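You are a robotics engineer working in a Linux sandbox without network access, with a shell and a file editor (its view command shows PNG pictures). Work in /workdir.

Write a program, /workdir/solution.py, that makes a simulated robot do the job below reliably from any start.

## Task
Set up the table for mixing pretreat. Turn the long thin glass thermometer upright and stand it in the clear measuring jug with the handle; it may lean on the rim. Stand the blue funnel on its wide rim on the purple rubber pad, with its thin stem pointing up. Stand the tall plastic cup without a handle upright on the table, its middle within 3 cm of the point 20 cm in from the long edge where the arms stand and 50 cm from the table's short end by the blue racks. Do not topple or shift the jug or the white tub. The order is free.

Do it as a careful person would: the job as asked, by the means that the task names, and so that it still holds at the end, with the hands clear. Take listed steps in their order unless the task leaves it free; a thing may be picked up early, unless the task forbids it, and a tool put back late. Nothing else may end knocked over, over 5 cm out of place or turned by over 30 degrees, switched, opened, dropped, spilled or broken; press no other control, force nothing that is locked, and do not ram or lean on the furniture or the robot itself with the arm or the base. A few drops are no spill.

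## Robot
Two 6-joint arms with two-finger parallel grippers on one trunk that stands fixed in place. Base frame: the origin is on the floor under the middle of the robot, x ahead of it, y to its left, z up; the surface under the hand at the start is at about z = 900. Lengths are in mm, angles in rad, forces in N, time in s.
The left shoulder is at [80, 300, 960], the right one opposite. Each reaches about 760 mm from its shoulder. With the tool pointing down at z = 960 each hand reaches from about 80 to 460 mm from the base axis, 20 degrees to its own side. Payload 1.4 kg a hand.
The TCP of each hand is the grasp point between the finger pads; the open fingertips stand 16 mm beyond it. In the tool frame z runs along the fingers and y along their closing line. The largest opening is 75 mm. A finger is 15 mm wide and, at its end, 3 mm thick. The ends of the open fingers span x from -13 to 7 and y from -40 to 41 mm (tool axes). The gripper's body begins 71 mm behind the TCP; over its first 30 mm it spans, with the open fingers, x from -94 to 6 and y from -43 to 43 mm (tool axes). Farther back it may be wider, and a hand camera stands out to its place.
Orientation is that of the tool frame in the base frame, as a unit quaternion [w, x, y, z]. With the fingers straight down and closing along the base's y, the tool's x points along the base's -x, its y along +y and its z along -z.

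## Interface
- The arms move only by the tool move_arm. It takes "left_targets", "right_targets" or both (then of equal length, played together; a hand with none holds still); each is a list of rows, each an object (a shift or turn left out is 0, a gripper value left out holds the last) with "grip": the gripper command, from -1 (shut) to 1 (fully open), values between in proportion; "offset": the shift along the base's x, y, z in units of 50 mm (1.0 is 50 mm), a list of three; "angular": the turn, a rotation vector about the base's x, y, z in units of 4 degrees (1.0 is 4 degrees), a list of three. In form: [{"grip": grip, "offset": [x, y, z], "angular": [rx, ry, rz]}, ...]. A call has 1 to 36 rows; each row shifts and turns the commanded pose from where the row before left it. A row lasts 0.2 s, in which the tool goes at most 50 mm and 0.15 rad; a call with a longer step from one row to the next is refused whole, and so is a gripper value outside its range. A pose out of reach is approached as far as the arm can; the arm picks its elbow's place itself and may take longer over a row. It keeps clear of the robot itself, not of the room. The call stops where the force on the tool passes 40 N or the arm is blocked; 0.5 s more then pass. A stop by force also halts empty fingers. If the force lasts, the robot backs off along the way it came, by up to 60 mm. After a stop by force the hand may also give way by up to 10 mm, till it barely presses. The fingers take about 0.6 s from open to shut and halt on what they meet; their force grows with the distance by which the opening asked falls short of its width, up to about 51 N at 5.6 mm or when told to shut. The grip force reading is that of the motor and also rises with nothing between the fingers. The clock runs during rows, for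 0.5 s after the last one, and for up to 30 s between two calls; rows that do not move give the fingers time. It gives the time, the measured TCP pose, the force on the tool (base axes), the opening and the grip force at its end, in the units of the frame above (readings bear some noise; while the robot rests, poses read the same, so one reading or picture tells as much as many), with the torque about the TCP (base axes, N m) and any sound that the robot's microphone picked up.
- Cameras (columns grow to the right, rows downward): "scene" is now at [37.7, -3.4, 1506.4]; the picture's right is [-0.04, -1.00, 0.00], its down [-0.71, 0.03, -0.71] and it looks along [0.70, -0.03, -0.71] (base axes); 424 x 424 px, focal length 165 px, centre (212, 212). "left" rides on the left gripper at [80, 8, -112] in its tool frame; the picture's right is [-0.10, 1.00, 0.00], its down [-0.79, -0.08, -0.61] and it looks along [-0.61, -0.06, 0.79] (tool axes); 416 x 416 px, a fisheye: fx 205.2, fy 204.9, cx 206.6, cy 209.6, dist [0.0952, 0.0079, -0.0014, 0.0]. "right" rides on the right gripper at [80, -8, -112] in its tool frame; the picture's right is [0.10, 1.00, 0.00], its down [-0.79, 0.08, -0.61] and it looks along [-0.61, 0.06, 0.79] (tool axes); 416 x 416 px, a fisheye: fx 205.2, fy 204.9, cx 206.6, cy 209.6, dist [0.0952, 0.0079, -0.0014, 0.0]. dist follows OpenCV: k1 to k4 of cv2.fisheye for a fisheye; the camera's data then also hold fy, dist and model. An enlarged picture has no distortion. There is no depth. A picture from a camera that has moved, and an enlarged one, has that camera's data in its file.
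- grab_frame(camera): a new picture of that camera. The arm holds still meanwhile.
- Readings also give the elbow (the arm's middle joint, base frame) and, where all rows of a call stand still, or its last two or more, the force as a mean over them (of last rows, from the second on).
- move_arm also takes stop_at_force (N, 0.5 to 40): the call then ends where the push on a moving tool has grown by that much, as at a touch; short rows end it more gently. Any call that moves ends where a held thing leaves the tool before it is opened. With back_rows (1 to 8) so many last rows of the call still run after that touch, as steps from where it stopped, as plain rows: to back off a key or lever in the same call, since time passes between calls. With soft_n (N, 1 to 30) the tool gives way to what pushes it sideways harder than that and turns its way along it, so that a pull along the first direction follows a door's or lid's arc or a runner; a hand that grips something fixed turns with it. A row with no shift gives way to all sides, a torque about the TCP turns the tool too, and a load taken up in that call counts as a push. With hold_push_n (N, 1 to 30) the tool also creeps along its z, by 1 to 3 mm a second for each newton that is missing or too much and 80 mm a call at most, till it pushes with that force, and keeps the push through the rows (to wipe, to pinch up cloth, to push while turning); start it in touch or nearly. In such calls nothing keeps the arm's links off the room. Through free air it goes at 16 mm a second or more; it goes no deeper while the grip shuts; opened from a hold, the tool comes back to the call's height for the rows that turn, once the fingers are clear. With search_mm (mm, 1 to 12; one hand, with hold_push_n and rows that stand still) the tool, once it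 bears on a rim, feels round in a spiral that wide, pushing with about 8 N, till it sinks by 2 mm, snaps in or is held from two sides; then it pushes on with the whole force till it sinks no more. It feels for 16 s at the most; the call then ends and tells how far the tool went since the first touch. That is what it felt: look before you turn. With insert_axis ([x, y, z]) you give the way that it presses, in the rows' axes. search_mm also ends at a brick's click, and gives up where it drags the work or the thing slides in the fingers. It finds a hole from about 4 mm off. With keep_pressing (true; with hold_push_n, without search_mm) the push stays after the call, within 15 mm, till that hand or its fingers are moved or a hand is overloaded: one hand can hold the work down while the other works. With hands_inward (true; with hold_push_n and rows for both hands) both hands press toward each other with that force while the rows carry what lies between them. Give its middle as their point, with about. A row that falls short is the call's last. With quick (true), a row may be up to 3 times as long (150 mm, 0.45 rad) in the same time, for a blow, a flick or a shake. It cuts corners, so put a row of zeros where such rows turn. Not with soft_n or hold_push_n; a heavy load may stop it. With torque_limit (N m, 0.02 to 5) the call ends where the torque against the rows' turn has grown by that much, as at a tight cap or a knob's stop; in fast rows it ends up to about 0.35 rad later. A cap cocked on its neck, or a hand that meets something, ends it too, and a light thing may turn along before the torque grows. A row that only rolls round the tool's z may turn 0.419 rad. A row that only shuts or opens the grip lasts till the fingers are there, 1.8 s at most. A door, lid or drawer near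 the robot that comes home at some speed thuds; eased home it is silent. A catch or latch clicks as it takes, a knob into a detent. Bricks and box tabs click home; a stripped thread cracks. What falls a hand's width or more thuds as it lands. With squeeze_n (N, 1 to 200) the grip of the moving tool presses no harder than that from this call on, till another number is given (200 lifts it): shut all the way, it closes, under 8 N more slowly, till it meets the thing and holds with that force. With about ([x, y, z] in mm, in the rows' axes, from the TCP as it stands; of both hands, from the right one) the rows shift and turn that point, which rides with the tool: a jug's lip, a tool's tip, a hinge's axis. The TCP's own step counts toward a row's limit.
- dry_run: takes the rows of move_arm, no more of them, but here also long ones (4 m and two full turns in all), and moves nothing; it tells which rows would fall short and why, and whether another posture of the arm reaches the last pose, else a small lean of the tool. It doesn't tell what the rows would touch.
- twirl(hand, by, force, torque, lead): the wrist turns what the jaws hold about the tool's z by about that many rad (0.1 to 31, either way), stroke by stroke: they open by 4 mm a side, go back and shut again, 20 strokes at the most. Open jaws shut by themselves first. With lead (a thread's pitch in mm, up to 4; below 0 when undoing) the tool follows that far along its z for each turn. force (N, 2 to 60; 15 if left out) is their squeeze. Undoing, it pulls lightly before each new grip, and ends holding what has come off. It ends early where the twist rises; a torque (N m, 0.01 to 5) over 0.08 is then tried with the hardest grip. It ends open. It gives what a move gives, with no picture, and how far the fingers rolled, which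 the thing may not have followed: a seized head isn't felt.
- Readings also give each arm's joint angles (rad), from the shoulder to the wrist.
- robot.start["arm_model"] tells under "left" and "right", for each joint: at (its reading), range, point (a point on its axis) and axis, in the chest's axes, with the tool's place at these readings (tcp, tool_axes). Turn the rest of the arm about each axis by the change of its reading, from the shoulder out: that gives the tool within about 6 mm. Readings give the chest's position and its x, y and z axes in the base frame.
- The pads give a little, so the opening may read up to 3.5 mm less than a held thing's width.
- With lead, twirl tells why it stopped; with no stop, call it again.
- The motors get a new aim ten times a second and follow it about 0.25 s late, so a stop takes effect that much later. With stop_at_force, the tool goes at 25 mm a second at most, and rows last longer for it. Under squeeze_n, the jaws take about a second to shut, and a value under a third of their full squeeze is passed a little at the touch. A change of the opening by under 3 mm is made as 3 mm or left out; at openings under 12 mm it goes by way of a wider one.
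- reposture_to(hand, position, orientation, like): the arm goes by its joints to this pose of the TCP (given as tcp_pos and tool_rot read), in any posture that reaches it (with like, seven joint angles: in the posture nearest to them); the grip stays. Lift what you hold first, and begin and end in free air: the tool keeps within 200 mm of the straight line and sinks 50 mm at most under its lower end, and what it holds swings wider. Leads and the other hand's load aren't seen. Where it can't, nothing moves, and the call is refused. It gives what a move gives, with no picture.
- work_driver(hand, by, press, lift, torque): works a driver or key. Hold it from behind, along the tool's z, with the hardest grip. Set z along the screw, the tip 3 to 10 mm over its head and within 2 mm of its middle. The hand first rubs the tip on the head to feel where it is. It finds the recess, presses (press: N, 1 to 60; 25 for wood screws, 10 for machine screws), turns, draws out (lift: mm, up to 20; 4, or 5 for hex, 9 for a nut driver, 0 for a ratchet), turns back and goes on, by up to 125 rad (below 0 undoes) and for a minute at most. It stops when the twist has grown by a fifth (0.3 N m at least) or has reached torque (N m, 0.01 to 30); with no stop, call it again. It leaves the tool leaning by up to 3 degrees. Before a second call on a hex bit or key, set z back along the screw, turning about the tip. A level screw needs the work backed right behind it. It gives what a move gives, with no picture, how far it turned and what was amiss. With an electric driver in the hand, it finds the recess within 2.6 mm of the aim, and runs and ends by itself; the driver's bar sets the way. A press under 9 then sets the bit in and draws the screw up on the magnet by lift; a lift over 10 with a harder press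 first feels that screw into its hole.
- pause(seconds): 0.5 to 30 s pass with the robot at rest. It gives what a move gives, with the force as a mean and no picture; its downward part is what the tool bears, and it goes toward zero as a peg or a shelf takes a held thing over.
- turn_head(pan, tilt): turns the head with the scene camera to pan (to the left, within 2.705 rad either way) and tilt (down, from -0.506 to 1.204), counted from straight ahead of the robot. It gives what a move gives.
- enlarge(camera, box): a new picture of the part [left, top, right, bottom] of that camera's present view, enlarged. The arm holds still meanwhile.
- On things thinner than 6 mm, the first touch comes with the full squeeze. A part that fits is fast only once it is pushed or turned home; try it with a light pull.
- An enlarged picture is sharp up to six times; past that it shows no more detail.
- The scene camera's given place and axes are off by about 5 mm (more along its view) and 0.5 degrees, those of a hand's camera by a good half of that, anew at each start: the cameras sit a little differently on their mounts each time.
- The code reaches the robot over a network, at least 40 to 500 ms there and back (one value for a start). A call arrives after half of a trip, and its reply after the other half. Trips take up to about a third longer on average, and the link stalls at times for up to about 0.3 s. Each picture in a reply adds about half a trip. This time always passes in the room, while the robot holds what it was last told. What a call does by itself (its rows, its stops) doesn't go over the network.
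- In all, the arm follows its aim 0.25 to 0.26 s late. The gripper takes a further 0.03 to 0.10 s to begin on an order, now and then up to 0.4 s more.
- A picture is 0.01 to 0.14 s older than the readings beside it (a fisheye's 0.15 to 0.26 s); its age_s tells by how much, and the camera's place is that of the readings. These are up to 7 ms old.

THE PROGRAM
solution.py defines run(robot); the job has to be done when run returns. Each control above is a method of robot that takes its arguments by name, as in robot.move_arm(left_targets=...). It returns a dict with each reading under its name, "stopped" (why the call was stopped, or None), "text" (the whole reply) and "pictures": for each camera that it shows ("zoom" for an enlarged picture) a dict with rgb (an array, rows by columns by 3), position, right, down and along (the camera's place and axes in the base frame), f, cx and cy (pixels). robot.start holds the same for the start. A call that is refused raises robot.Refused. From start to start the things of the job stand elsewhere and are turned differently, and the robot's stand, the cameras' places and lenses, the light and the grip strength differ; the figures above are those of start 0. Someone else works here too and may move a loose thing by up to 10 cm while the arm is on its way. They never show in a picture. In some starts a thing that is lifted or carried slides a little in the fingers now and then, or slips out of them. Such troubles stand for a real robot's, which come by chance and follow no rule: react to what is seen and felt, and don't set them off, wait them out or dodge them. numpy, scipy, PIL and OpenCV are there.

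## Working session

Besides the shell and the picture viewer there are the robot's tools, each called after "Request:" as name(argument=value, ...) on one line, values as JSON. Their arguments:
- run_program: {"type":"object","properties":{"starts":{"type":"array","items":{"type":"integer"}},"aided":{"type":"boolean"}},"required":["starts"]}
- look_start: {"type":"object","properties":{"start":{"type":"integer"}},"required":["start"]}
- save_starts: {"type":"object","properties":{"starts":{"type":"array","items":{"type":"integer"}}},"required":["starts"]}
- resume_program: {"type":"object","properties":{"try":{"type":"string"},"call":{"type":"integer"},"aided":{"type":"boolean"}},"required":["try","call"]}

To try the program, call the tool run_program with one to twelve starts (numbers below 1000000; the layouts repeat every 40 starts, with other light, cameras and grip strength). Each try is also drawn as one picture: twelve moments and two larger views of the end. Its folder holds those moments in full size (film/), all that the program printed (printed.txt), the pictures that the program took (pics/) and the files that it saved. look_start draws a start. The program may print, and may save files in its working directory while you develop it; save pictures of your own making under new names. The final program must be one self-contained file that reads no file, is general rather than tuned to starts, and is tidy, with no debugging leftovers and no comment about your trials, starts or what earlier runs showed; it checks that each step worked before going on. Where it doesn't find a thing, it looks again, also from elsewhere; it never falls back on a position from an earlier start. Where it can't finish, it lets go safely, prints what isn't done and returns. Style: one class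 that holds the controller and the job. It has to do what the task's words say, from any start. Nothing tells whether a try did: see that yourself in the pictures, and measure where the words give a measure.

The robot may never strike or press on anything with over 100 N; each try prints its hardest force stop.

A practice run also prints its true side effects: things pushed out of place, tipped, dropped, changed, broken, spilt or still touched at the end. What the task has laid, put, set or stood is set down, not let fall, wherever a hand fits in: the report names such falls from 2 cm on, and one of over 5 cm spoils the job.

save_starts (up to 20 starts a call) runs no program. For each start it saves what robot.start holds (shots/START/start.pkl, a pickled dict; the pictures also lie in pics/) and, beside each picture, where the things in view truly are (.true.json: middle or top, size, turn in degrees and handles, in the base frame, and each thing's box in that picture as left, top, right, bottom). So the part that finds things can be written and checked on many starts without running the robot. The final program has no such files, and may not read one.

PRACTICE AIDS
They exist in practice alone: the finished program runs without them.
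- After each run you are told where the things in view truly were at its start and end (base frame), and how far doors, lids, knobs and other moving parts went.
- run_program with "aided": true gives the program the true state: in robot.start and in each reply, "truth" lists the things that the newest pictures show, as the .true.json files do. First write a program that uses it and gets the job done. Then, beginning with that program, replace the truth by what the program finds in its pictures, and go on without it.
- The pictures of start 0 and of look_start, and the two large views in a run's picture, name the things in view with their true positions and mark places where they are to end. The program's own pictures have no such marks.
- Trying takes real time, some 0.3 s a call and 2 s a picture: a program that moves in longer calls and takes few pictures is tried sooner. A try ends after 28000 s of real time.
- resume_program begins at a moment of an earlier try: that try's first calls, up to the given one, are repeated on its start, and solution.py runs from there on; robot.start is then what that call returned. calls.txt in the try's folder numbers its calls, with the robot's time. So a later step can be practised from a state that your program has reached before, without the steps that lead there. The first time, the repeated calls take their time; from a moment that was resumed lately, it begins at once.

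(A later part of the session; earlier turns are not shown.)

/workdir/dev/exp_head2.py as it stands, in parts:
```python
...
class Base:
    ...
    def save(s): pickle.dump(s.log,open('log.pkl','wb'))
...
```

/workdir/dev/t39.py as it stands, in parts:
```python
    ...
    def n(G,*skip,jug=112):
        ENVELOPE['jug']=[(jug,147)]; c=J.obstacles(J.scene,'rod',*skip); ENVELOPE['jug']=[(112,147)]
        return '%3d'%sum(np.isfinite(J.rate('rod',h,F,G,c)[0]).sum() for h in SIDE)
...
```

View /workdir/dev/v5022b.png

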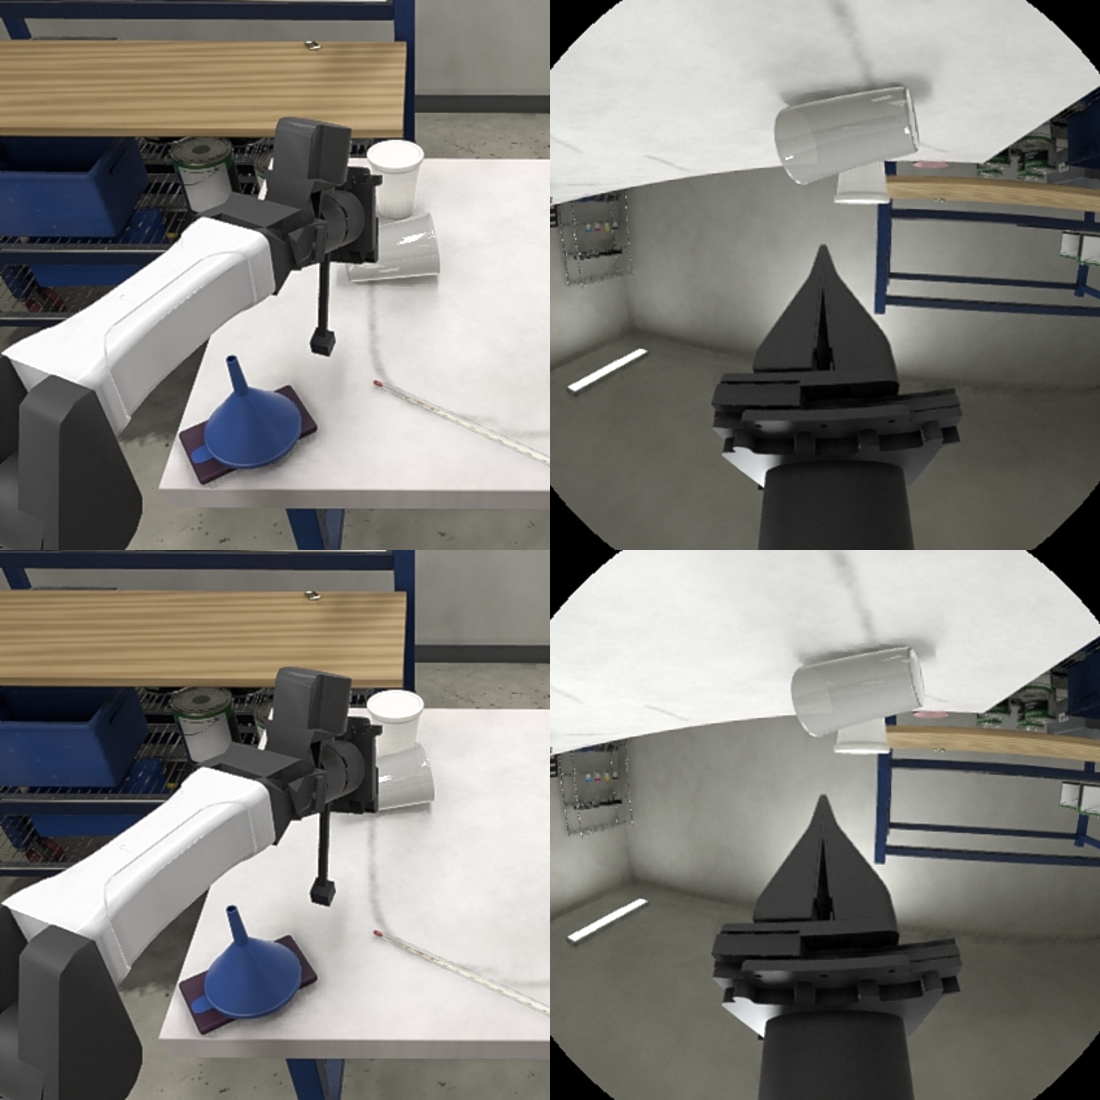

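```bash
cd /workdir && cmp solution.py clean_053.py && echo restored; grep -l "Moving the cup.*left the tool\|cup is not in the hand" runs/*/printed.txt | while read f; do echo "$f: $(grep -c 'Moving the cup.*left the tool' $f) $(grep -c 'cup is not in the hand' $f) | $(grep 'Moving the cup' $f | sed 's/.*stopped in //; s/;.*//' | tr '\n' ' ') | $(tail -n1 $f | cut -c1-80)"; done; echo; for n in funnel rod; do echo $n $(cat runs/*/printed.txt | grep -c "Moving the $n.*left the tool"); done; ls -d runs/*_start* | wc -l; ls runs/054_start5024/pics/*left.png | sed 's/.*\///' | tr '\n' ' '
```

```text
restored
runs/015_start5/printed.txt: 0 2 | Moving the cup: the cup is not in the hand Moving the cup: the cup is not in the hand  | TypeError: cannot unpack non-iterable NoneType object
runs/026_start15/printed.txt: 0 1 | Moving the cup: the cup is not in the hand  | The table is set.
runs/034_start46/printed.txt: 1 0 | row 1 (left hand): the held thing left the tool  | The table is set.
runs/039_start99/printed.txt: 0 1 | Moving the cup: the cup is not in the hand  | The table is set.
runs/043_start2026/printed.txt: 1 0 | row 5 (left hand): the held thing left the tool  | Not done: the cup does not stand on its spot
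runs/043_start2028/printed.txt: 0 1 | Moving the cup: the cup is not in the hand Moving the cup: the left hand cannot line up with the cup  | The table is set.
runs/047_start2036/printed.txt: 1 0 | row 1 (left hand): the held thing left the tool  | The table is set.
runs/050_start4024/printed.txt: 1 0 | row 10 (left hand): the held thing left the tool  | The table is set.
runs/054_start5022/printed.txt: 1 0 | row 7 (left hand): the held thing left the tool  | Not done: the cup does not stand on its spot

funnel 9
rod 36
263
000_left.png 018_left.png 035_left.png 037_left.png 054_left.png 057_left.png 073_left.png 076_left.png 087_left.png 089_left.png 099_left.png 101_left.png 111_left.png 113_left.png 124_left.png 126_left.png 136_left.png 139_left.png 148_left.png 151_left.png 160_left.png 162_left.png 172_left.png 174_left.png 184_left.png 186_left.png 195_left.png 198_left.png 208_left.png 210_left.png 219_left.png 221_left.png 231_left.png 233_left.png 243_left.png 245_left.png 248_left.png 257_left.png 259_left.png 276_left.png 279_left.png 286_left.png 288_left.png 
```

View /workdir/runs/054_start5024/film.png

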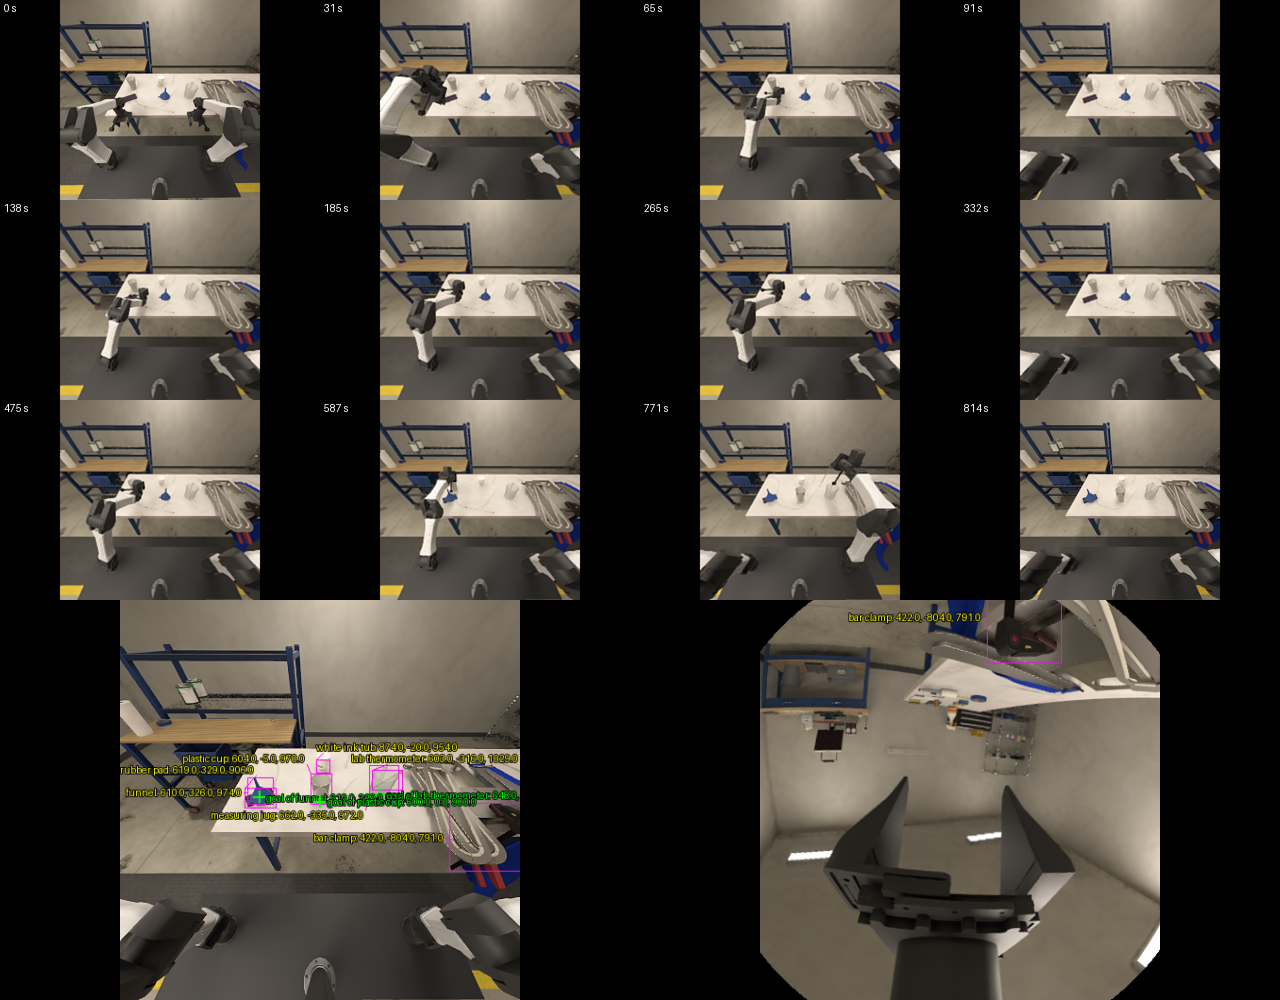

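```bash
cd /workdir && python3 - <<'E'
from PIL import Image
d='runs/054_start5024/pics/'
names=['073_left','076_left','087_left','089_left','231_left','233_left']
W=Image.new('RGB',(1440,960))
for k,n in enumerate(names): W.paste(Image.open(d+n+'.png').convert('RGB').resize((480,480)),(480*(k%3),480*(k//3)))
W.save('dev/v5024.png')
E
grep -c "does not see the cup" runs/0[45]*/printed.txt | grep -v ':0'; ls dev/*.py | tr '\n' ' '; grep -n "def fit_edges" -A42 src/b_optics.py; grep -n "def support" -A22 src/b_optics.py
```

```text
runs/040_start2002/printed.txt:1
runs/042_start2015/printed.txt:1
runs/042_start2017/printed.txt:1
runs/042_start2023/printed.txt:1
runs/043_start2033/printed.txt:1
runs/048_start4024/printed.txt:1
runs/050_start4016/printed.txt:1
runs/050_start4023/printed.txt:1
runs/050_start4024/printed.txt:1
runs/054_start5024/printed.txt:14
runs/054_start5025/printed.txt:1
dev/all.py dev/base.py dev/exp_9.py dev/exp_head.py dev/exp_head2.py dev/exp_stretch.py dev/fit.py dev/job.py dev/job_old.py dev/kin0.py dev/mont.py dev/reach.py dev/s1.py dev/s2.py dev/sm.py dev/sub.py dev/t1.py dev/t10.py dev/t11.py dev/t12.py dev/t13.py dev/t2.py dev/t20.py dev/t21.py dev/t22.py dev/t23.py dev/t24.py dev/t25.py dev/t26.py dev/t27.py dev/t28.py dev/t29.py dev/t3.py dev/t30.py dev/t31.py dev/t32.py dev/t33.py dev/t34.py dev/t35.py dev/t36.py dev/t37.py dev/t38.py dev/t39.py dev/t4.py dev/t40.py dev/t41.py dev/t42.py dev/t43.py dev/t44.py dev/t45.py dev/t5.py dev/t50.py dev/t51.py dev/t52.py dev/t53.py dev/t54.py dev/t55.py dev/t56.py dev/t57.py dev/t6.py dev/trace.py dev/traced_048.py dev/views.py dev/vis.py dev/x_carry.py dev/x_pinch.py dev/x_rel.py dev/x_roll.py 128:    def fit_edges(self, model, start, spread, widths, prior=None):
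129-        """Adjusts parameters till the outlines that model(x, x_held) lists as (view, points, tangents) lie on edges.
130-
131-        Returns the parameters and, for each outline, how well it is borne out (0 to 1).
132-        """
133-        x, spread = np.array(start, float), np.array(spread, float)
134-        prior = x.copy() if prior is None else prior
135-        for width in widths:
136-            parts = model(x, x)
137-            traces = [self.trace(*part) for part in parts]
138-            found = [self.nearest_edges(part[0], *trace, width) for part, trace in zip(parts, traces)]
139-            gap, merit = (np.concatenate(column) for column in zip(*found))
140-            pixels, normals = (np.vstack(column) for column in zip(*traces))
141-            jacobian = np.array([
142-                ((np.vstack([self.project(v, p) for v, p, _ in model(x + nudge, x)]) - pixels) * normals).sum(1)
143-                for nudge in np.diag(0.01 * spread)]).T / (0.01 * spread)
144-            step = np.zeros(len(x))
145-            for _ in range(3):
146-                weight = merit / (1 + ((gap - jacobian @ step) / (0.7 * width)) ** 2) / (0.5 * (width + 1) ** 2)
147-                step = np.linalg.solve(jacobian.T @ (jacobian * weight[:, None]) + np.diag(spread ** -2),
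148-                                       jacobian.T @ (weight * gap) + (prior - x) / spread ** 2)
149-            x += step
150-        seen = [max(self.in_sight(part[0], trace[0]).sum(), 12) for part, trace in zip(parts, traces)]
151-        return x, [merit.sum() / count for (_, merit), count in zip(found, seen)]
152-
153-    def stitch(self, tiles):
154-        """One view from enlargements of the same picture, with their exposures matched."""
155-        focal = tiles[0]['focal']
156-        corners = np.array([(np.array(c) - t['centre']) * focal / t['focal']
157-                            for t in tiles for c in ((0, 0), t['hidden'].shape[::-1])])
158-        centre, size = -corners.min(0), tuple(int(n) for n in np.ptp(corners, axis=0))
159-        total, weights = np.zeros((*size[::-1], 3), np.float32), np.zeros((*size[::-1], 1), np.float32)
160-        for tile in tiles:
161-            scale = focal / tile['focal']
162-            warp = np.c_[np.diag(scale), centre - scale * tile['centre'] + (scale - 1) / 2]
163-            tone = cv2.warpAffine(np.log(tile['rgb']), warp, size, borderMode=cv2.BORDER_REPLICATE)
164-            cover = cv2.dilate(cv2.warpAffine(np.ones(tile['hidden'].shape, np.uint8), warp, size), np.ones((5, 5)))
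165-            weight = np.minimum(cv2.distanceTransform(cover, cv2.DIST_L1, 3), 200)[..., None] ** 2
166-            shared = (weights * weight)[..., 0] > 0
167-            if shared.any():
168-                tone += np.median(total[shared] / weights[shared] - tone[shared], axis=0)
169-            total += tone * weight
170-            weights += weight
101:    def support(self, view, points, tangents, blur, excused=0.0):
102-        """How well each of many outlines runs along edges of the picture (up to 1); a share may be lost in glare."""
103-        pixels, normals = self.trace(view, points, tangents)
104-        light = np.log(cv2.GaussianBlur(view['rgb'].mean(-1), (0, 0), blur))
105-        slope = self.sample(np.dstack(np.gradient(light)[::-1]), pixels)
106-        aligned, total = (slope * normals).sum(-1) ** 2, (slope ** 2).sum(-1)
107-        seen = self.in_sight(view, pixels)
108-        merit = ((2 * aligned - total) / (total + (0.007 / blur) ** 2) * seen).sum(1)
109-        count = np.maximum(seen.sum(1), 0.75 * seen.sum(1).max() + 1)
110-        washed_out = (seen & (self.sample(light, pixels) > np.log(GLARE))).sum(1)
111-        return merit / (count - np.minimum(washed_out, excused * count))
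112-
113-    def nearest_edges(self, view, pixels, normals, width):
114-        """For each pixel, how far along its normal the likeliest edge lies, and how well it shows (0 to 1)."""
115-        steps = np.arange(-np.ceil(2 * width) - 1, np.ceil(2 * width) + 1.1, 0.5)
116-        line = pixels[:, None] + steps[:, None] * normals[:, None]
117-        sideways = 1.2 * (normals[:, None, ::-1] * [-1, 1])
118-        tone = sum(self.sample(view['rgb'], line + k * sideways) for k in (-1, 0, 1))
119-        tone /= tone.mean(1, keepdims=True) + 1
120-        slope = np.sqrt(((tone[:, 3:-1] - tone[:, 1:-3]) ** 2).mean(-1))
121-        left, mid, right, steps = slope[:, :-2], slope[:, 1:-1], slope[:, 2:], steps[3:-3]
122-        peaks = (mid >= left) & (mid > right)
123-        merit = peaks * mid ** 2 / (mid ** 2 + 0.03 ** 2) * np.exp(-0.5 * (steps / width) ** 2)
```

View /workdir/dev/v5024.png

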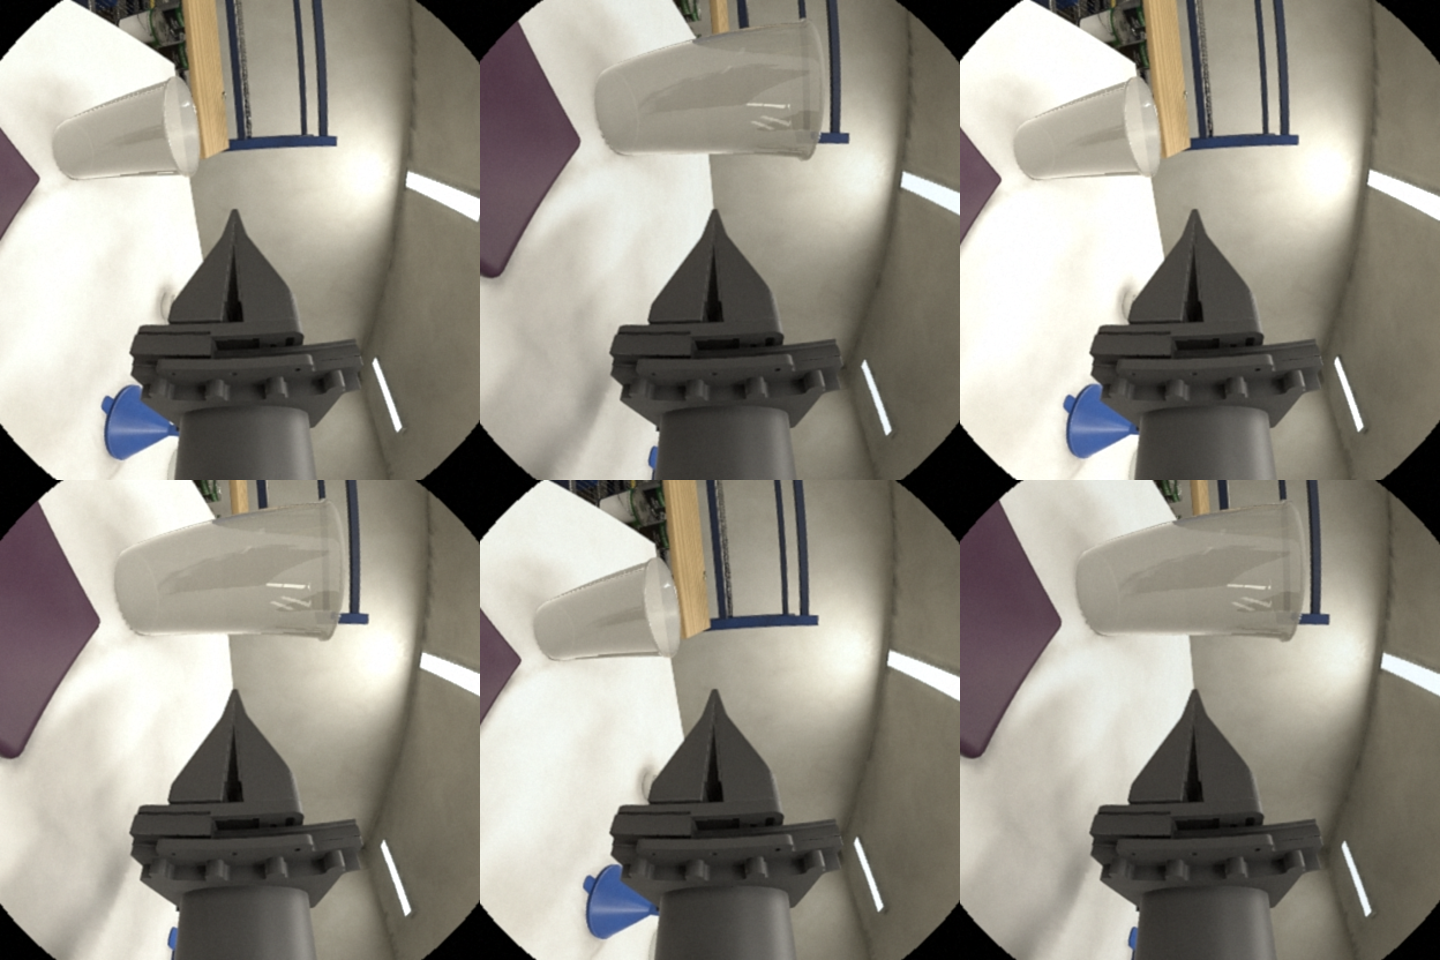

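```bash
cd /workdir && grep -l "sight_upright" dev/*.py; cat runs/054_start5024/pics/076_left.json | head -c 900; echo; cat dev/trace.py | head -120; cat dev/build.sh
```

```text
dev/job.py
dev/job_old.py
dev/t24.py
dev/trace.py
dev/traced_048.py
dev/x_pinch.py
{"position": [554.6, 282.4, 1002.9], "right": [0.042, -0.0317, 0.9986], "down": [-0.4316, -0.9019, -0.0104], "along": [0.9011, -0.4307, -0.0516], "f": 205.2, "cx": 206.6, "cy": 209.6, "fy": 204.9, "dist": [0.0952, 0.0079, -0.0014, 0.0], "model": "fisheye", "age_s": 0.223}


import pickle, copy, time as _time
_STATES = []
np.set_printoptions(precision=1, suppress=True, linewidth=200)
_LOG = []; _VIEWS = []
def log(*a): _LOG.append(' '.join(str(x) for x in a))
class Spy:
    def __init__(s, r): s._r = r; s.n = 0; s.truth = {}
    def __getattr__(s, k):
        v = getattr(s._r, k)
        if k in ('start', 'Refused'): return v
        def f(**kw):
            s.n += 1; o = v(**kw)
            if o.get('truth'): s.truth.update({t['name']: t for t in o['truth']})
            return o
        return f
NAMES = {'cup': 'plastic cup', 'funnel': 'funnel', 'rod': 'lab thermometer', 'jug': 'measuring jug', 'pad': 'rubber pad'}
_JOINTS = []
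class Traced(PretreatTable):
    fits = []
    def command(s, h, poses, pace):
        q0 = s.read_joints(h); super().command(h, poses, pace); p = s.play[h]; s.play[h] = 0 * p; _JOINTS.append((s.robot.n, h, q0, s.joints_for(h, s.aim[h]), s.read_joints(h), s.reading[h + '_contact_force'], s.width(h))); s.play[h] = p
    def tr(s, n):
        t = s.robot.truth.get(NAMES[n]); return '' if t is None else 'TRUE %s y%s t%s z%s' % (t['centre'], t.get('yaw'), t.get('tilt'), t.get('foot_top_z'))
    def L(s, *a): log('#%d %.0fs' % (s.robot.n, s.reading['clock']), *a)
    def survey(s):
        super().survey(); s.L('SURVEY', {k: (v if isinstance(v, np.ndarray) else np.hstack([v[0], 100 * v[1]])).round().astype(int).tolist() for k, v in s.scene.items()}, [n for n in TASKS if s.is_done(n)])
    def make(s, t):
        g = t['grip']; s.L('MAKE', t['name'], t['hand'], 'cost %.1f tilt %.0f' % (t['cost'], np.degrees(np.arcsin(-g[2, 2]))), g[:3, 3], 'to', np.hstack(t['place'])); super().make(t)
    def draw_nearer(s, t):
        s.L('SWEEP', t['name'], t['hand'], t['side'], 'worth %.0f' % (t['worth'] / 70), 'D %.0f' % np.hypot(*(s.scene[t['name']] - s.mount(t['hand']))[:2])); super().draw_nearer(t)
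    def view_from(s, h, b):
        v = super().view_from(h, b); s.L('  gauge', h, np.degrees(s.play[h]), (np.array(s.fit[1]) * 100).round()); return v
    def revise(s, t):
        a = t['number']; super().revise(t); s.L('  REVISE', a, t['number'], 'cost %.1f' % t['cost'])
    def best_fit(s, view, outlines, starts, model, *a):
        x, m = super().best_fit(view, outlines, starts, model, *a); s.fit = x, m; s.fits.append((x, m))
        _VIEWS.append((s.robot.n, (view['rgb'] - 12).clip(0, 255).astype(np.uint8), view['hidden'], np.vstack([s.project(v, p) for v, p, _ in model(x, x)]))); return x, m
    def fit_marks(s, view, marks, spread, *a):
        x, lee, m = super().fit_marks(view, marks, spread, *a); s.fit = x, m; s.seen = m
        if view['dist'] is None: _VIEWS.append((s.robot.n, (view['rgb'] - 12).clip(0, 255).astype(np.uint8), view['hidden'], s.project(view, np.vstack([marks(x), marks(0 * x)]))))
        return x, lee, m
    def sight_upright(s, h, n, d):
        a = s.true_pose(h); r = super().sight_upright(h, n, d); x, m = s.fit
        s.L('  sight', np.degrees(s.strayed(h, x[:6])), x[6:], (np.array(m) * 100).round(), 'tcp moves', (s.tool_pose(h, s.read_joints(h) + s.strayed(h, x[:6])) - a)[:3, 3], s.tr(n)); return r
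    def sight_rod(s, h, d):
        a = s.true_pose(h); r = super().sight_rod(h, d); x, m = s.fit
        p = s.play[h] if r is None else r[0]; s.L('  sight', np.degrees(p), 'NONE' if r is None else (r[1][0] - s.scene['rod'][0])[:2], s.seen, (np.array(m) * 100).round(), 'tcp moves', (s.tool_pose(h, s.read_joints(h) + p) - a)[:3, 3], s.tr('rod')); return r
    def sight_held(s, h, n, g):
        s.fits = []; r = super().sight_held(h, n, g); f = s.true_pose(h) @ np.linalg.inv(g if r is None else r)
        s.L('  held', *[np.r_[x[:3], np.degrees(x[3:]), 100 * m[0]].round().astype(int) for x, m in s.fits], r is not None, 'foot', f[:3, 3], 'tilt %.0f' % np.degrees(np.arccos(f[2, 2])), 'w', s.width(h), s.tr(n)); return r
    def sight_again(s, n, h):
        a = s.scene[n]; r = super().sight_again(n, h); s.L('  %s at' % n, s.scene[n][:2], s.scene[n][:2] - a[:2], s.tr(n)); return r
    def rake(s, t):
        s.L('  RAKE', t['raked']); super().rake(t); s.L('  raked to', s.scene[t['raked']])
    def sight_held_rod(s, h, g, j):
        r = super().sight_held_rod(h, g, j); x, m = s.fit; f = s.true_pose(h) @ np.linalg.inv(r[0])
        s.L('  rod', x[:3], np.degrees(x[3:]), r[1], 'end-jug', f[:3, 3] - s.scene['jug'], 'way', f[:2, 0] * 100, 'mid', f[:3, 3] + 150 * f[:3, 0], s.tr('rod')[:27]); return r
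    def settle(s, h, p, *a):
        n = s.robot.n; super().settle(h, p, *a); s.L('    settle', p[:3, 3], 'err', (s.true_pose(h) - p)[:3, 3], 'calls', s.robot.n - n, )
    def touch_down(s, h, p):
        n = s.robot.n; r = super().touch_down(h, p); s.L('    touch', r, p[:3, 3], 'err', (s.true_pose(h) - p)[:3, 3], 'calls', s.robot.n - n); return r
    def shut(s, h, f):
        super().shut(h, f); s.L('  shut w', s.width(h), s.reading[h + '_gripper_force'])
    def hand_view(s, h):
        v = super().hand_view(h); _STATES.append((s.robot.n, h, dict(v, rgb=v['rgb'].astype(np.float16)), copy.deepcopy({k: getattr(s, k) for k in ('scene', 'play', 'corner', 'inward')}), {k: x for k, x in s.reading.items() if k != 'pictures'})); return v
    def recover(s, t):
        s.L('RECOVER', s.reading['stopped'], [l for l in s.reading['text'].split('\n') if 'reach' in l]); super().recover(t)
def print(*a, _p=print):
    log('PRINT', *a); _p(*a)
def run(robot, job=None):
    try: (job or Traced.run)(Traced(Spy(robot)))
    finally:
        open('log.txt', 'w').write('\n'.join(_LOG) + '\n'); pickle.dump(_VIEWS, open('views.pkl', 'wb')); pickle.dump(_JOINTS, open('joints.pkl', 'wb')); pickle.dump(_STATES, open('states.pkl', 'wb'))
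cd /workdir; cat src/a_head.py src/b_optics.py src/c_find.py src/d_kin.py src/e_plan.py src/f_move.py src/g_look.py src/h_job.py > dev/job.py; cat dev/job.py "$@" > solution.py; python3 -m py_compile solution.py
```

```bash
cd /workdir && sed -n 1,127p src/b_optics.py
```

```text
    # ------------------------------------------------------------------ optics

    @staticmethod
    def unit(v):
        return v / np.maximum(np.linalg.norm(v, axis=-1, keepdims=True), 1e-9)

    @staticmethod
    def heading(angle):
        return np.stack([np.cos(angle), np.sin(angle), np.zeros_like(angle)], -1)

    @staticmethod
    def as_view(shot):
        """A picture with its camera; the colours are smoothed, and raised so that their logarithm is tame."""
        rgb = np.asarray(shot['rgb'], np.float32)
        return {'eye': np.array(shot['position'], float),
                'axes': np.array([shot['right'], shot['down'], shot['along']], float),
                'focal': np.array([shot['f'], shot.get('fy', shot['f'])], float),
                'centre': np.array([shot['cx'], shot['cy']], float),
                'dist': shot['dist'] if shot.get('model') == 'fisheye' else None,
                'rgb': cv2.GaussianBlur(rgb + 12, (0, 0), 0.8),
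                'hidden': np.zeros(rgb.shape[:2], bool)}

    @staticmethod
    def displaced(view, change):
        """The view with its camera shifted by change[:3] and turned by change[3:6] degrees."""
        turn = Rotation.from_rotvec(change[3:6], degrees=True).as_matrix()
        return dict(view, eye=view['eye'] + change[:3], axes=view['axes'] @ turn.T)

    @staticmethod
    def project(view, points):
        d = (np.asarray(points, float) - view['eye']) @ view['axes'].T
        if view['dist'] is None:
            return view['centre'] + view['focal'] * d[..., :2] / np.maximum(d[..., 2:], 1.0)
        r = np.maximum(np.linalg.norm(d[..., :2], axis=-1, keepdims=True), 1e-9)
        angle = np.arctan2(r, d[..., 2:])
        bent = angle * np.polyval([*view['dist'][::-1], 1.0], angle ** 2)
        return view['centre'] + view['focal'] * d[..., :2] * bent / r

    def ray(self, view, pixels):
        xy = (np.asarray(pixels, float) - view['centre']) / view['focal']
        depth = np.ones_like(xy[..., :1])
        if view['dist'] is not None:
            angle = bent = np.maximum(np.linalg.norm(xy, axis=-1, keepdims=True), 1e-9)
            for _ in range(8):
                angle = bent / np.polyval([*view['dist'][::-1], 1.0], angle ** 2)
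            xy, depth = xy * np.sin(angle) / bent, np.cos(angle)
        return self.unit(np.concatenate([xy, depth], -1) @ view['axes'])

    def cast(self, view, pixels, height):
        """Where the pixels' rays come down to that height."""
        d = self.ray(view, pixels)
        return view['eye'] + d * (height - view['eye'][2]) / np.minimum(d[..., 2:], -1e-3)

    @staticmethod
    def sample(image, pixels):
        """The image's values at a two-dimensional array of pixels."""
        grid = np.clip(pixels - 0.5, -9, 9999).astype(np.float32)
        return cv2.remap(image, grid[..., 0], grid[..., 1], cv2.INTER_LINEAR, borderMode=cv2.BORDER_REPLICATE)

    @staticmethod
    def in_sight(view, pixels):
        size = np.array(view['hidden'].shape[::-1])
        at = np.clip(pixels, 0, size - 1).astype(int)
        return ((pixels > 3) & (pixels < size - 3)).all(-1) & ~view['hidden'][at[..., 1], at[..., 0]]

    def trace(self, view, points, tangents):
        """Pixels of an outline and its outward normals in the picture."""
        pixels = self.project(view, points)
        along = self.unit(self.project(view, points + 0.1 * tangents) - pixels)
        return pixels, np.stack([-along[..., 1], along[..., 0]], -1)

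    def segment(self, a, b, step):
        t = np.arange(0.5, np.linalg.norm(b - a) / step) * step
        way = self.unit(b - a)
        return a + np.outer(t, way), np.tile(way, (len(t), 1))

    def outline(self, name, foot, eye, step):
        """Points and tangents of the outline of an upright turned thing, and of its top rim."""
        profile = np.array(PROFILE[name])
        offset = eye - foot
        far, bearing = np.hypot(*offset[:2]), np.arctan2(offset[1], offset[0])
        rises = np.diff(np.vstack([[0, 0], profile, [0, profile[-1, 1]]]), axis=0)
        points, tangents = [], []
        for k, (r, z) in enumerate(profile):
            a = np.linspace(0, 2 * np.pi, max(8, int(2 * np.pi * r / step)), endpoint=False)
            below, above = (dz * (far * np.cos(a - bearing) - r) > dr * (offset[2] - z) for dr, dz in rises[k:k + 2])
            convex = rises[k, 0] * rises[k + 1, 1] > rises[k, 1] * rises[k + 1, 0]
            shown = ((below != above) & convex) | (k == len(profile) - 1 and r > 10)
            points.append(r * self.heading(a[shown]) + z * UP)
            tangents.append(self.heading(a[shown] + np.pi / 2) * np.where(above & ~below, -1, 1)[shown, None]
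                            * (-1 if k == len(profile) - 1 and offset[2] < z else 1))
        for (r, z), (dr, dz) in zip(profile[:-1], rises[1:-1]):
            cosine = (r + dr / dz * (offset[2] - z)) / far
            for side in (1, -1) if abs(cosine) < 1 and dz > step else ():
                out = self.heading(bearing + side * np.arccos(cosine))
                p, t = self.segment(r * out + z * UP, (r + dr) * out + (z + dz) * UP, step)
                points.append(p)
                tangents.append(side * t)
        return foot + np.vstack(points), np.vstack(tangents)

    def support(self, view, points, tangents, blur, excused=0.0):
        """How well each of many outlines runs along edges of the picture (up to 1); a share may be lost in glare."""
        pixels, normals = self.trace(view, points, tangents)
        light = np.log(cv2.GaussianBlur(view['rgb'].mean(-1), (0, 0), blur))
        slope = self.sample(np.dstack(np.gradient(light)[::-1]), pixels)
        aligned, total = (slope * normals).sum(-1) ** 2, (slope ** 2).sum(-1)
        seen = self.in_sight(view, pixels)
        merit = ((2 * aligned - total) / (total + (0.007 / blur) ** 2) * seen).sum(1)
        count = np.maximum(seen.sum(1), 0.75 * seen.sum(1).max() + 1)
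        washed_out = (seen & (self.sample(light, pixels) > np.log(GLARE))).sum(1)
        return merit / (count - np.minimum(washed_out, excused * count))

    def nearest_edges(self, view, pixels, normals, width):
        """For each pixel, how far along its normal the likeliest edge lies, and how well it shows (0 to 1)."""
        steps = np.arange(-np.ceil(2 * width) - 1, np.ceil(2 * width) + 1.1, 0.5)
        line = pixels[:, None] + steps[:, None] * normals[:, None]
        sideways = 1.2 * (normals[:, None, ::-1] * [-1, 1])
        tone = sum(self.sample(view['rgb'], line + k * sideways) for k in (-1, 0, 1))
        tone /= tone.mean(1, keepdims=True) + 1
        slope = np.sqrt(((tone[:, 3:-1] - tone[:, 1:-3]) ** 2).mean(-1))
        left, mid, right, steps = slope[:, :-2], slope[:, 1:-1], slope[:, 2:], steps[3:-3]
        peaks = (mid >= left) & (mid > right)
        merit = peaks * mid ** 2 / (mid ** 2 + 0.03 ** 2) * np.exp(-0.5 * (steps / width) ** 2)
        best = np.arange(len(merit)), merit.argmax(1)
        between = (left - right)[best] / np.minimum((left - 2 * mid + right)[best], -1e-9)
        return steps[best[1]] + 0.25 * np.clip(between, -2, 2), merit[best] * self.in_sight(view, pixels)
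```

```bash
cd /workdir && sh dev/build.sh dev/trace.py && cat dev/lg.sh && cat dev/t24.py | head -40
```

```text
# usage: lg.sh run from to
grep -v "  settle" /workdir/runs/$1/log.txt | sed "s/'//g; s/ \+/ /g; s/\[ /[/g; s/, /,/g; s/\.0\b//g; s/tcp moves/mv/" | sed -n "${2:-1},${3:-999}p" | cut -c1-175
# replay the sightings of runs with the current code, chaining play and place within a transfer
import sys,re,pickle,json,time,numpy as np
np.set_printoptions(precision=1,suppress=True,linewidth=200)
exec(open('dev/job.py').read())
class T(PretreatTable):
    def hand_view(s,h): return s.v
    def best_fit(s,*a): s.fit=super().best_fit(*a); return s.fit
for run in sys.argv[1:]:
    S={n:r for n,*r in pickle.load(open(f'runs/{run}/states.pkl','rb'))}; name='cup'; first=True; k=0
    for l in open(f'runs/{run}/log.txt'):
        m=re.search(r'MAKE (\w+)',l)
        if m: name=m.group(1)
        if 'SURVEY' in l: k=0
        m=re.match(r'#(\d+) \S+ +sight (.*)TRUE (\[.*?\]) y(\S+)',l)
        if not m or k>1: continue
        h,v,st,rd=S[int(m.group(1))]
        if k==0: J=T.__new__(T); J.__dict__.update(st); J.play={a:np.zeros(6) for a in SIDE}
        J.reading=rd; J.v=dict(v,rgb=v['rgb'].astype(np.float32)); t=time.time(); d=0.2 if k else 1.0
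        r=J.sight_rod(h,d) if name=='rod' else J.sight_upright(h,name,d)
        c=np.array(json.loads(m.group(3))); w=J.heading(np.radians(float(m.group(4))))
        if r: J.play[h],J.scene[name]=r
        e=(J.scene[name][0]+150*J.scene[name][1] if name=='rod' else J.scene[name]+(10*w if name=='funnel' else 0))-c
        old=re.findall(r'\[([^\]]*)\] tcp',m.group(2))[0].split()[0]
        print(run[9:],m.group(1),name[0],h[0],np.degrees(J.play[h]),'err',e[:2],(100*np.array(J.fit[1])).round().astype(int),'old',old,'' if r else 'NONE','%.1fs'%(time.time()-t),flush=True); k+=1
```

Request:
run_program(starts=[5024], aided=true)

```text
start 5024: the program ran to its end; ended at 618 s after 267 calls; force stops 0; side effects: none; picture: runs/056_start5024/film.png
truly, at the start (base frame, mm): lab thermometer middle [463.0, 9.0, 905.0], turned 77.0 degrees; measuring jug middle [662.0, -335.0, 972.0], turned -20.0 degrees; funnel middle [645.0, -52.0, 962.0], turned 96.0 degrees; rubber pad middle [619.0, 329.0, 906.0], turned -60.0 degrees; plastic cup middle [797.0, 325.0, 970.0], turned -170.0 degrees; white table far end top [780.0, -20.0, 900.0], turned 0.0 degrees; white ink tub middle [874.0, -20.0, 954.0], turned -131.0 degrees; sleeve hoop middle [527.0, -604.0, 989.0], turned -16.0 degrees; sleeve hoop middle [543.0, -610.0, 974.0], turned 0.0 degrees
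truly, at the end (base frame, mm): lab thermometer middle [613.0, -369.0, 1053.0], turned -120.0 degrees; measuring jug middle [662.0, -335.0, 972.0], turned -20.0 degrees; funnel middle [608.0, 325.0, 974.0], turned 140.0 degrees; rubber pad middle [619.0, 329.0, 906.0], turned -60.0 degrees; plastic cup middle [609.0, 4.0, 970.0], turned 94.0 degrees; white ink tub middle [874.0, -20.0, 954.0], turned -131.0 degrees
truly, parts that move: second cuff lock turns from 0 (shut) to 100 (open) degrees: -1 at the start, -1 to -1 on the way, -1 at the end
Drawing the cup nearer: the left hand does not see the cup where it was
Drawing the cup nearer: the left hand does not see the cup where it was
The table is set.
```

```bash
cd /workdir && cp clean_053.py solution.py; d=$(ls -dt runs/*5024 | head -1); echo $d; grep -v "settle\|touch" $d/log.txt | cut -c1-220 | head -70
```

```text
runs/056_start5024
#15 31s   gauge left [-0.3  6.8 -7.6  5.4  0.1  0.5] [95. 98. 95.]
#19 42s   gauge right [ 0.   2.9 -3.2  3.1  0.4 -0.4] [96. 79. 97.]
#24 49s SURVEY {'pad': [626, 324, 912, -50, 87, 0], 'rod': [437, -139, 905, 23, 97, 0], 'funnel': [655, -64, 900], 'cup': [805, 322, 900], 'jug': [657, -331, 900], 'tub': [883, -22, 900]} []
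#24 49s SWEEP cup left 1 worth 16 D 745
#27 60s   sight [-0.2  5.6 -6.7  4.9  0.3  1.6] [-0.8 -1.8] [63. 73. 57.] tcp moves [-3.6  0.8  8. ] TRUE [797.0, 325.0, 970.0] y-170.0 t0 z[900.0, 1040.0]
#29 65s   sight [-0.2  5.1 -6.1  4.3  0.3  1.9] [1.  2.1] [44.  6. 39.] tcp moves [-1.5 -0.3  3.7] TRUE [797.0, 325.0, 970.0] y-170.0 t0 z[900.0, 1040.0]
#38 86s SURVEY {'pad': [626, 324, 912, -50, 87, 0], 'rod': [437, -139, 905, 23, 97, 0], 'funnel': [655, -64, 900], 'cup': [787, 372, 900], 'jug': [657, -331, 900], 'tub': [884, -22, 900]} []
#38 86s SWEEP cup left -1 worth 18 D 731
#41 96s   sight [-0.3  6.  -7.2  5.5  0.7  0. ] [-0.5  1. ] [64. 77. 42.] tcp moves [-2.5 -3.   4.9] TRUE [780.0, 376.0, 970.0] y158.0 t0 z[900.0, 1040.0]
#43 101s   sight [-0.3  5.3 -6.4  4.7  0.6 -0.7] [-3.2 -0.6] [46. 49.  6.] tcp moves [-1.6 -0.4  5.7] TRUE [780.0, 376.0, 970.0] y158.0 t0 z[900.0, 1040.0]
#52 123s SURVEY {'pad': [626, 324, 912, -50, 87, 0], 'rod': [437, -139, 905, 23, 97, 0], 'funnel': [655, -64, 900], 'cup': [768, 313, 900], 'jug': [657, -331, 900], 'tub': [883, -22, 900]} []
#52 123s SWEEP cup left 1 worth 22 D 708
#55 134s   sight [ 0.   6.1 -7.3  5.   0.2  1.9] [-1.7 -1.8] [73. 94. 67.] tcp moves [-1.4  3.3  7.3] TRUE [760.0, 316.0, 970.0] y-172.0 t0 z[900.0, 1040.0]
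#57 139s   sight [ 0.   5.3 -6.4  4.2  0.3  1.8] [-0.6  1.9] [36. 59. 31.] tcp moves [-1.9  0.   4.8] TRUE [760.0, 316.0, 970.0] y-172.0 t0 z[900.0, 1040.0]
PRINT Drawing the cup nearer: the left hand does not see the cup where it was
#57 139s RECOVER None []
#62 148s SURVEY {'pad': [626, 324, 912, -50, 87, 0], 'rod': [437, -139, 905, 23, 97, 0], 'funnel': [655, -64, 900], 'cup': [768, 313, 900], 'jug': [657, -331, 900], 'tub': [883, -22, 900]} []
#62 148s SWEEP cup left 1 worth 22 D 708
#65 158s   sight [ 0.   6.1 -7.4  5.1  0.2  1.9] [-1.6 -1.8] [73. 94. 68.] tcp moves [-1.3  3.   7.3] TRUE [760.0, 316.0, 970.0] y-172.0 t0 z[900.0, 1040.0]
#67 164s   sight [-0.   5.4 -6.6  4.3  0.3  1.9] [-1.   1.6] [35. 60. 34.] tcp moves [-1.7  0.1  4.6] TRUE [760.0, 316.0, 970.0] y-172.0 t0 z[900.0, 1040.0]
PRINT Drawing the cup nearer: the left hand does not see the cup where it was
#67 164s RECOVER None []
#73 175s SURVEY {'pad': [626, 324, 912, -50, 87, 0], 'rod': [437, -139, 905, 23, 97, 0], 'funnel': [655, -64, 900], 'cup': [768, 313, 900], 'jug': [657, -331, 900], 'tub': [883, -21, 900]} []
#73 175s SWEEP cup left 1 worth 22 D 708
#76 186s   sight [ 0.   6.  -7.2  4.9  0.3  1.9] [-2.4 -1.7] [71. 94. 68.] tcp moves [-1.5  3.2  8. ] TRUE [760.0, 316.0, 970.0] y-172.0 t0 z[900.0, 1040.0]
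#78 191s   sight [ 0.   5.2 -6.4  4.   0.5  3.4] [-3.7  1.6] [43. 11. 31.] tcp moves [-1.6  0.2  6.6] TRUE [760.0, 316.0, 970.0] y-172.0 t0 z[900.0, 1040.0]
#87 213s SURVEY {'pad': [626, 324, 912, -50, 87, 0], 'rod': [437, -139, 905, 23, 97, 0], 'funnel': [655, -64, 900], 'cup': [730, 399, 900], 'jug': [657, -331, 900], 'tub': [883, -22, 900]} []
#88 213s MAKE cup left cost 1.5 tilt 26 [ -0.1 -47.1 138.2] to [583.5  94.3 900. ]
#91 244s   sight [-0.4  5.3 -6.7  5.2  0.3  0.8] [-4.8 -0.6] [72. 42. 68.] tcp moves [-4.5 -2.   9.9] TRUE [722.0, 403.0, 970.0] y116.0 t0 z[900.0, 1040.0]
#93 248s   sight [-0.4  4.4 -5.9  4.5  0.3  1.4] [0.  0.6] [50.  8. 29.] tcp moves [-0.7  0.1  4.8] TRUE [722.0, 403.0, 970.0] y116.0 t0 z[900.0, 1040.0]
#96 252s   sight [-0.4  4.3 -5.8  4.5  0.4  1.3] [-0.8 -0.5] [56. 10. 27.] tcp moves [-0.4 -0.2  0.7] TRUE [722.0, 403.0, 970.0] y116.0 t0 z[900.0, 1040.0]
#99 259s   shut w 6.2 32.5
#103 264s   held [-2 -4  0 -1 -1 50] [ 0 -3  3 -2 -1 48] True foot [713.3 390.2 931.2] tilt 2 w 6.2 TRUE [709.0, 396.0, 1002.0] y117.0 t2 z[930.0, 1074.0]
#105 270s   held [-2 -1  2 -1  1 58] [-5 -1  6 -7  3 44] True foot [569.4  95.4 930.9] tilt 2 w 6.2 TRUE [565.0, 112.0, 991.0] y97.0 t1 z[920.0, 1062.0]
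#116 290s SURVEY {'pad': [625, 325, 912, -50, 87, 0], 'rod': [437, -139, 905, 23, 97, 0], 'funnel': [655, -64, 900], 'cup': [600, 101, 900], 'jug': [657, -331, 900], 'tub': [883, -22, 900]} []
#116 290s MAKE funnel right cost 0.3 tilt 32 [ -1.7   0.  107.1] to [ 583.5 -130.7  900. ]
#119 308s   sight [-0.1  3.4 -3.4  3.2  0.4 -0.7] [-1.   3.6] [92. 53. 81.] tcp moves [ 1.7 -1.2 -3.1] TRUE [645.0, -52.0, 962.0] y96.0 t0 z[900.0, 1025.0]
#121 312s   sight [-0.1  3.4 -3.4  3.2  0.4 -0.7] [-1.4 -0.1] [89. 54. 81.] tcp moves [ 0.1 -0.1  0.4] TRUE [645.0, -52.0, 962.0] y96.0 t0 z[900.0, 1025.0]
#124 320s   shut w 15.0 18.6
#127 324s   held [-1 -2 -2  0  0 90] True foot [635.  -69.8 942.9] tilt 0 w 15.0 TRUE [627.0, -61.0, 1005.0] y96.0 t0 z[942.0, 1068.0]
#129 327s   held [-1  0  0 -1  0 90] True foot [ 563.5 -138.9  937.6] tilt 0 w 15.0 TRUE [553.0, -128.0, 996.0] y96.0 t1 z[932.0, 1059.0]
#141 348s SURVEY {'pad': [625, 325, 912, -50, 87, 0], 'rod': [437, -139, 905, 23, 97, 0], 'funnel': [588, -132, 900], 'cup': [600, 101, 900], 'jug': [657, -331, 900], 'tub': [883, -22, 900]} []
#141 348s MAKE funnel left cost 0.5 tilt 22 [ -1.9   0.  106.7] to [625.  324.8 912. ]
#144 370s   sight [ 0.2  6.5 -7.9  6.3 -0.5  1.6] [ -4.5 -10.5] [90.  0. 84.] tcp moves [3.  6.8 2. ] TRUE [578.0, -120.0, 962.0] y96.0 t0 z[900.0, 1025.0]
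#146 374s   sight [ 0.2  6.  -7.3  5.7 -0.5  1.5] [-2.1 -0.5] [87.  0. 41.] tcp moves [-0.3  0.6  3.3] TRUE [578.0, -120.0, 962.0] y96.0 t0 z[900.0, 1025.0]
#150 379s   sight [ 0.2  6.1 -7.5  6.  -0.5  1.4] [-0.6  0.2] [87.  0. 51.] tcp moves [ 0.1 -0.1 -0.8] TRUE [578.0, -120.0, 962.0] y96.0 t0 z[900.0, 1025.0]
#156 391s   shut w 15.6 17.9
#159 395s   held [-4 -2 -3 -1  0 88] True foot [ 564.3 -129.2  947.2] tilt 1 w 15.6 TRUE [563.0, -109.0, 1012.0] y96.0 t0 z[949.0, 1075.0]
#161 403s   held [-1  0  0  0  0 85] True foot [600.3 321.5 954.3] tilt 0 w 15.6 TRUE [583.0, 323.0, 1014.0] y140.0 t1 z[950.0, 1078.0]
#173 423s SURVEY {'pad': [625, 324, 912, -50, 87, 0], 'rod': [437, -139, 905, 23, 97, 0], 'funnel': [625, 316, 912], 'cup': [600, 101, 900], 'jug': [657, -331, 900], 'tub': [883, -22, 900]} ['funnel']
#173 423s MAKE cup left cost 0.2 tilt 32 [ -1.8 -47.  137. ] to [608.5  -5.7 900. ]
#176 436s   sight [-0.1  6.9 -7.9  5.8 -0.8  1.1] [-0.4 -6.5] [77.  0. 89.] tcp moves [ 1.6  4.2 -0.2] TRUE [592.0, 103.0, 970.0] y97.0 t0 z[900.0, 1040.0]
#178 440s   sight [-0.1  6.7 -7.8  5.7 -0.8  1.1] [-1.7 -0.7] [67.  0. 54.] tcp moves [-0.3  0.3  2. ] TRUE [592.0, 103.0, 970.0] y97.0 t0 z[900.0, 1040.0]
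#182 449s   shut w 3.2 26.2
#185 452s   held [-2 -3 -5 -2  2 62] [ 0 -1 -4 -2  2 59] True foot [590.4 100.2 926.9] tilt 3 w 3.2 TRUE [580.0, 109.0, 996.0] y96.0 t1 z[924.0, 1067.0]
#187 455s   held [ 2  1  1  0 -1 60] [ 2  1  1  0 -1 60] True foot [603.7  -0.5 928.4] tilt 3 w 3.2 TRUE [598.0, 13.0, 1004.0] y91.0 t1 z[932.0, 1075.0]
#199 476s SURVEY {'pad': [625, 323, 912, -50, 87, 0], 'rod': [437, -139, 905, 23, 97, 0], 'funnel': [625, 316, 912], 'cup': [617, 2, 900], 'jug': [657, -331, 900], 'tub': [884, -22, 900]} ['cup', 'funnel']
#199 476s MAKE rod right cost 2.3 tilt 73 [146.6   1.8  12.5] to [ 528.5 -425.7  905.     0.     1.     0. ]
#202 490s   sight [-0.1  3.1 -3.4  3.   1.5 -0.7] [-4.1  2.1] ['yellow'] [59.] tcp moves [ 3.4 -2.6 -0.5] TRUE [463.0, 9.0, 905.0] y77.0 t0 z[900.0, 911.0]
#205 493s   sight [-0.1  3.4 -3.6  3.3  1.5 -0.7] [-1.4  1.4] ['yellow'] [60.] tcp moves [-0.1 -0.3 -0.7] TRUE [463.0, 9.0, 905.0] y77.0 t0 z[900.0, 911.0]
#210 501s   sight [-0.1  2.5 -2.7  2.4  1.5 -0.7] [-0.2  0.1] [] [56.] tcp moves [-0.   0.1 -0.4] TRUE [463.0, 9.0, 905.0] y77.0 t0 z[900.0, 911.0]
#211 506s   shut w 9.9 26.4
#225 533s SURVEY {'pad': [625, 324, 912, -50, 87, 0], 'rod': [532, -421, 905, 1, 100, 0], 'funnel': [625, 316, 912], 'cup': [617, 2, 900], 'jug': [657, -331, 900], 'tub': [884, -22, 900]} ['cup', 'funnel']
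#225 533s MAKE rod right cost 1.7 tilt 82 [205.    1.6  11.4] to [ 657.  -331.3  900.     0.     0.     1. ]
#228 545s   sight [ 0.   2.6 -2.8  2.3  1.1 -0.2] [-3.   1.5] ['yellow'] [51.] tcp moves [ 2.4 -1.5  1.2] TRUE [525.0, -269.0, 905.0] y89.0 t0 z[900.0, 911.0]
#230 548s   sight [ 0.   2.8 -3.   2.5  1.1 -0.4] [-1.3  2. ] ['yellow'] [51.] tcp moves [ 0.1 -0.1 -0.3] TRUE [525.0, -269.0, 905.0] y89.0 t0 z[900.0, 911.0]
#236 557s   sight [-0.   2.4 -2.5  2.   1.1 -0.1] [-0.7  0. ] [] [47.] tcp moves [-0.2  0.1 -0.4] TRUE [525.0, -269.0, 905.0] y89.0 t0 z[900.0, 911.0]
#237 561s   shut w 9.9 26.7
#241 574s   jug at [ 656.2 -330.8] [-0.8  0.5] TRUE [662.0, -335.0, 972.0] y-20.0 t0 z[900.0, 1045.0]
#242 574s   rod [-6.5 10.2 -5. ] [0.9 1.6] 2 end-jug [  3.    6.9 180.5] way [-4.4 -4.7] mid [ 652.6 -330.9 1230.2] TRUE [646.0, -333.0, 1232.0
```

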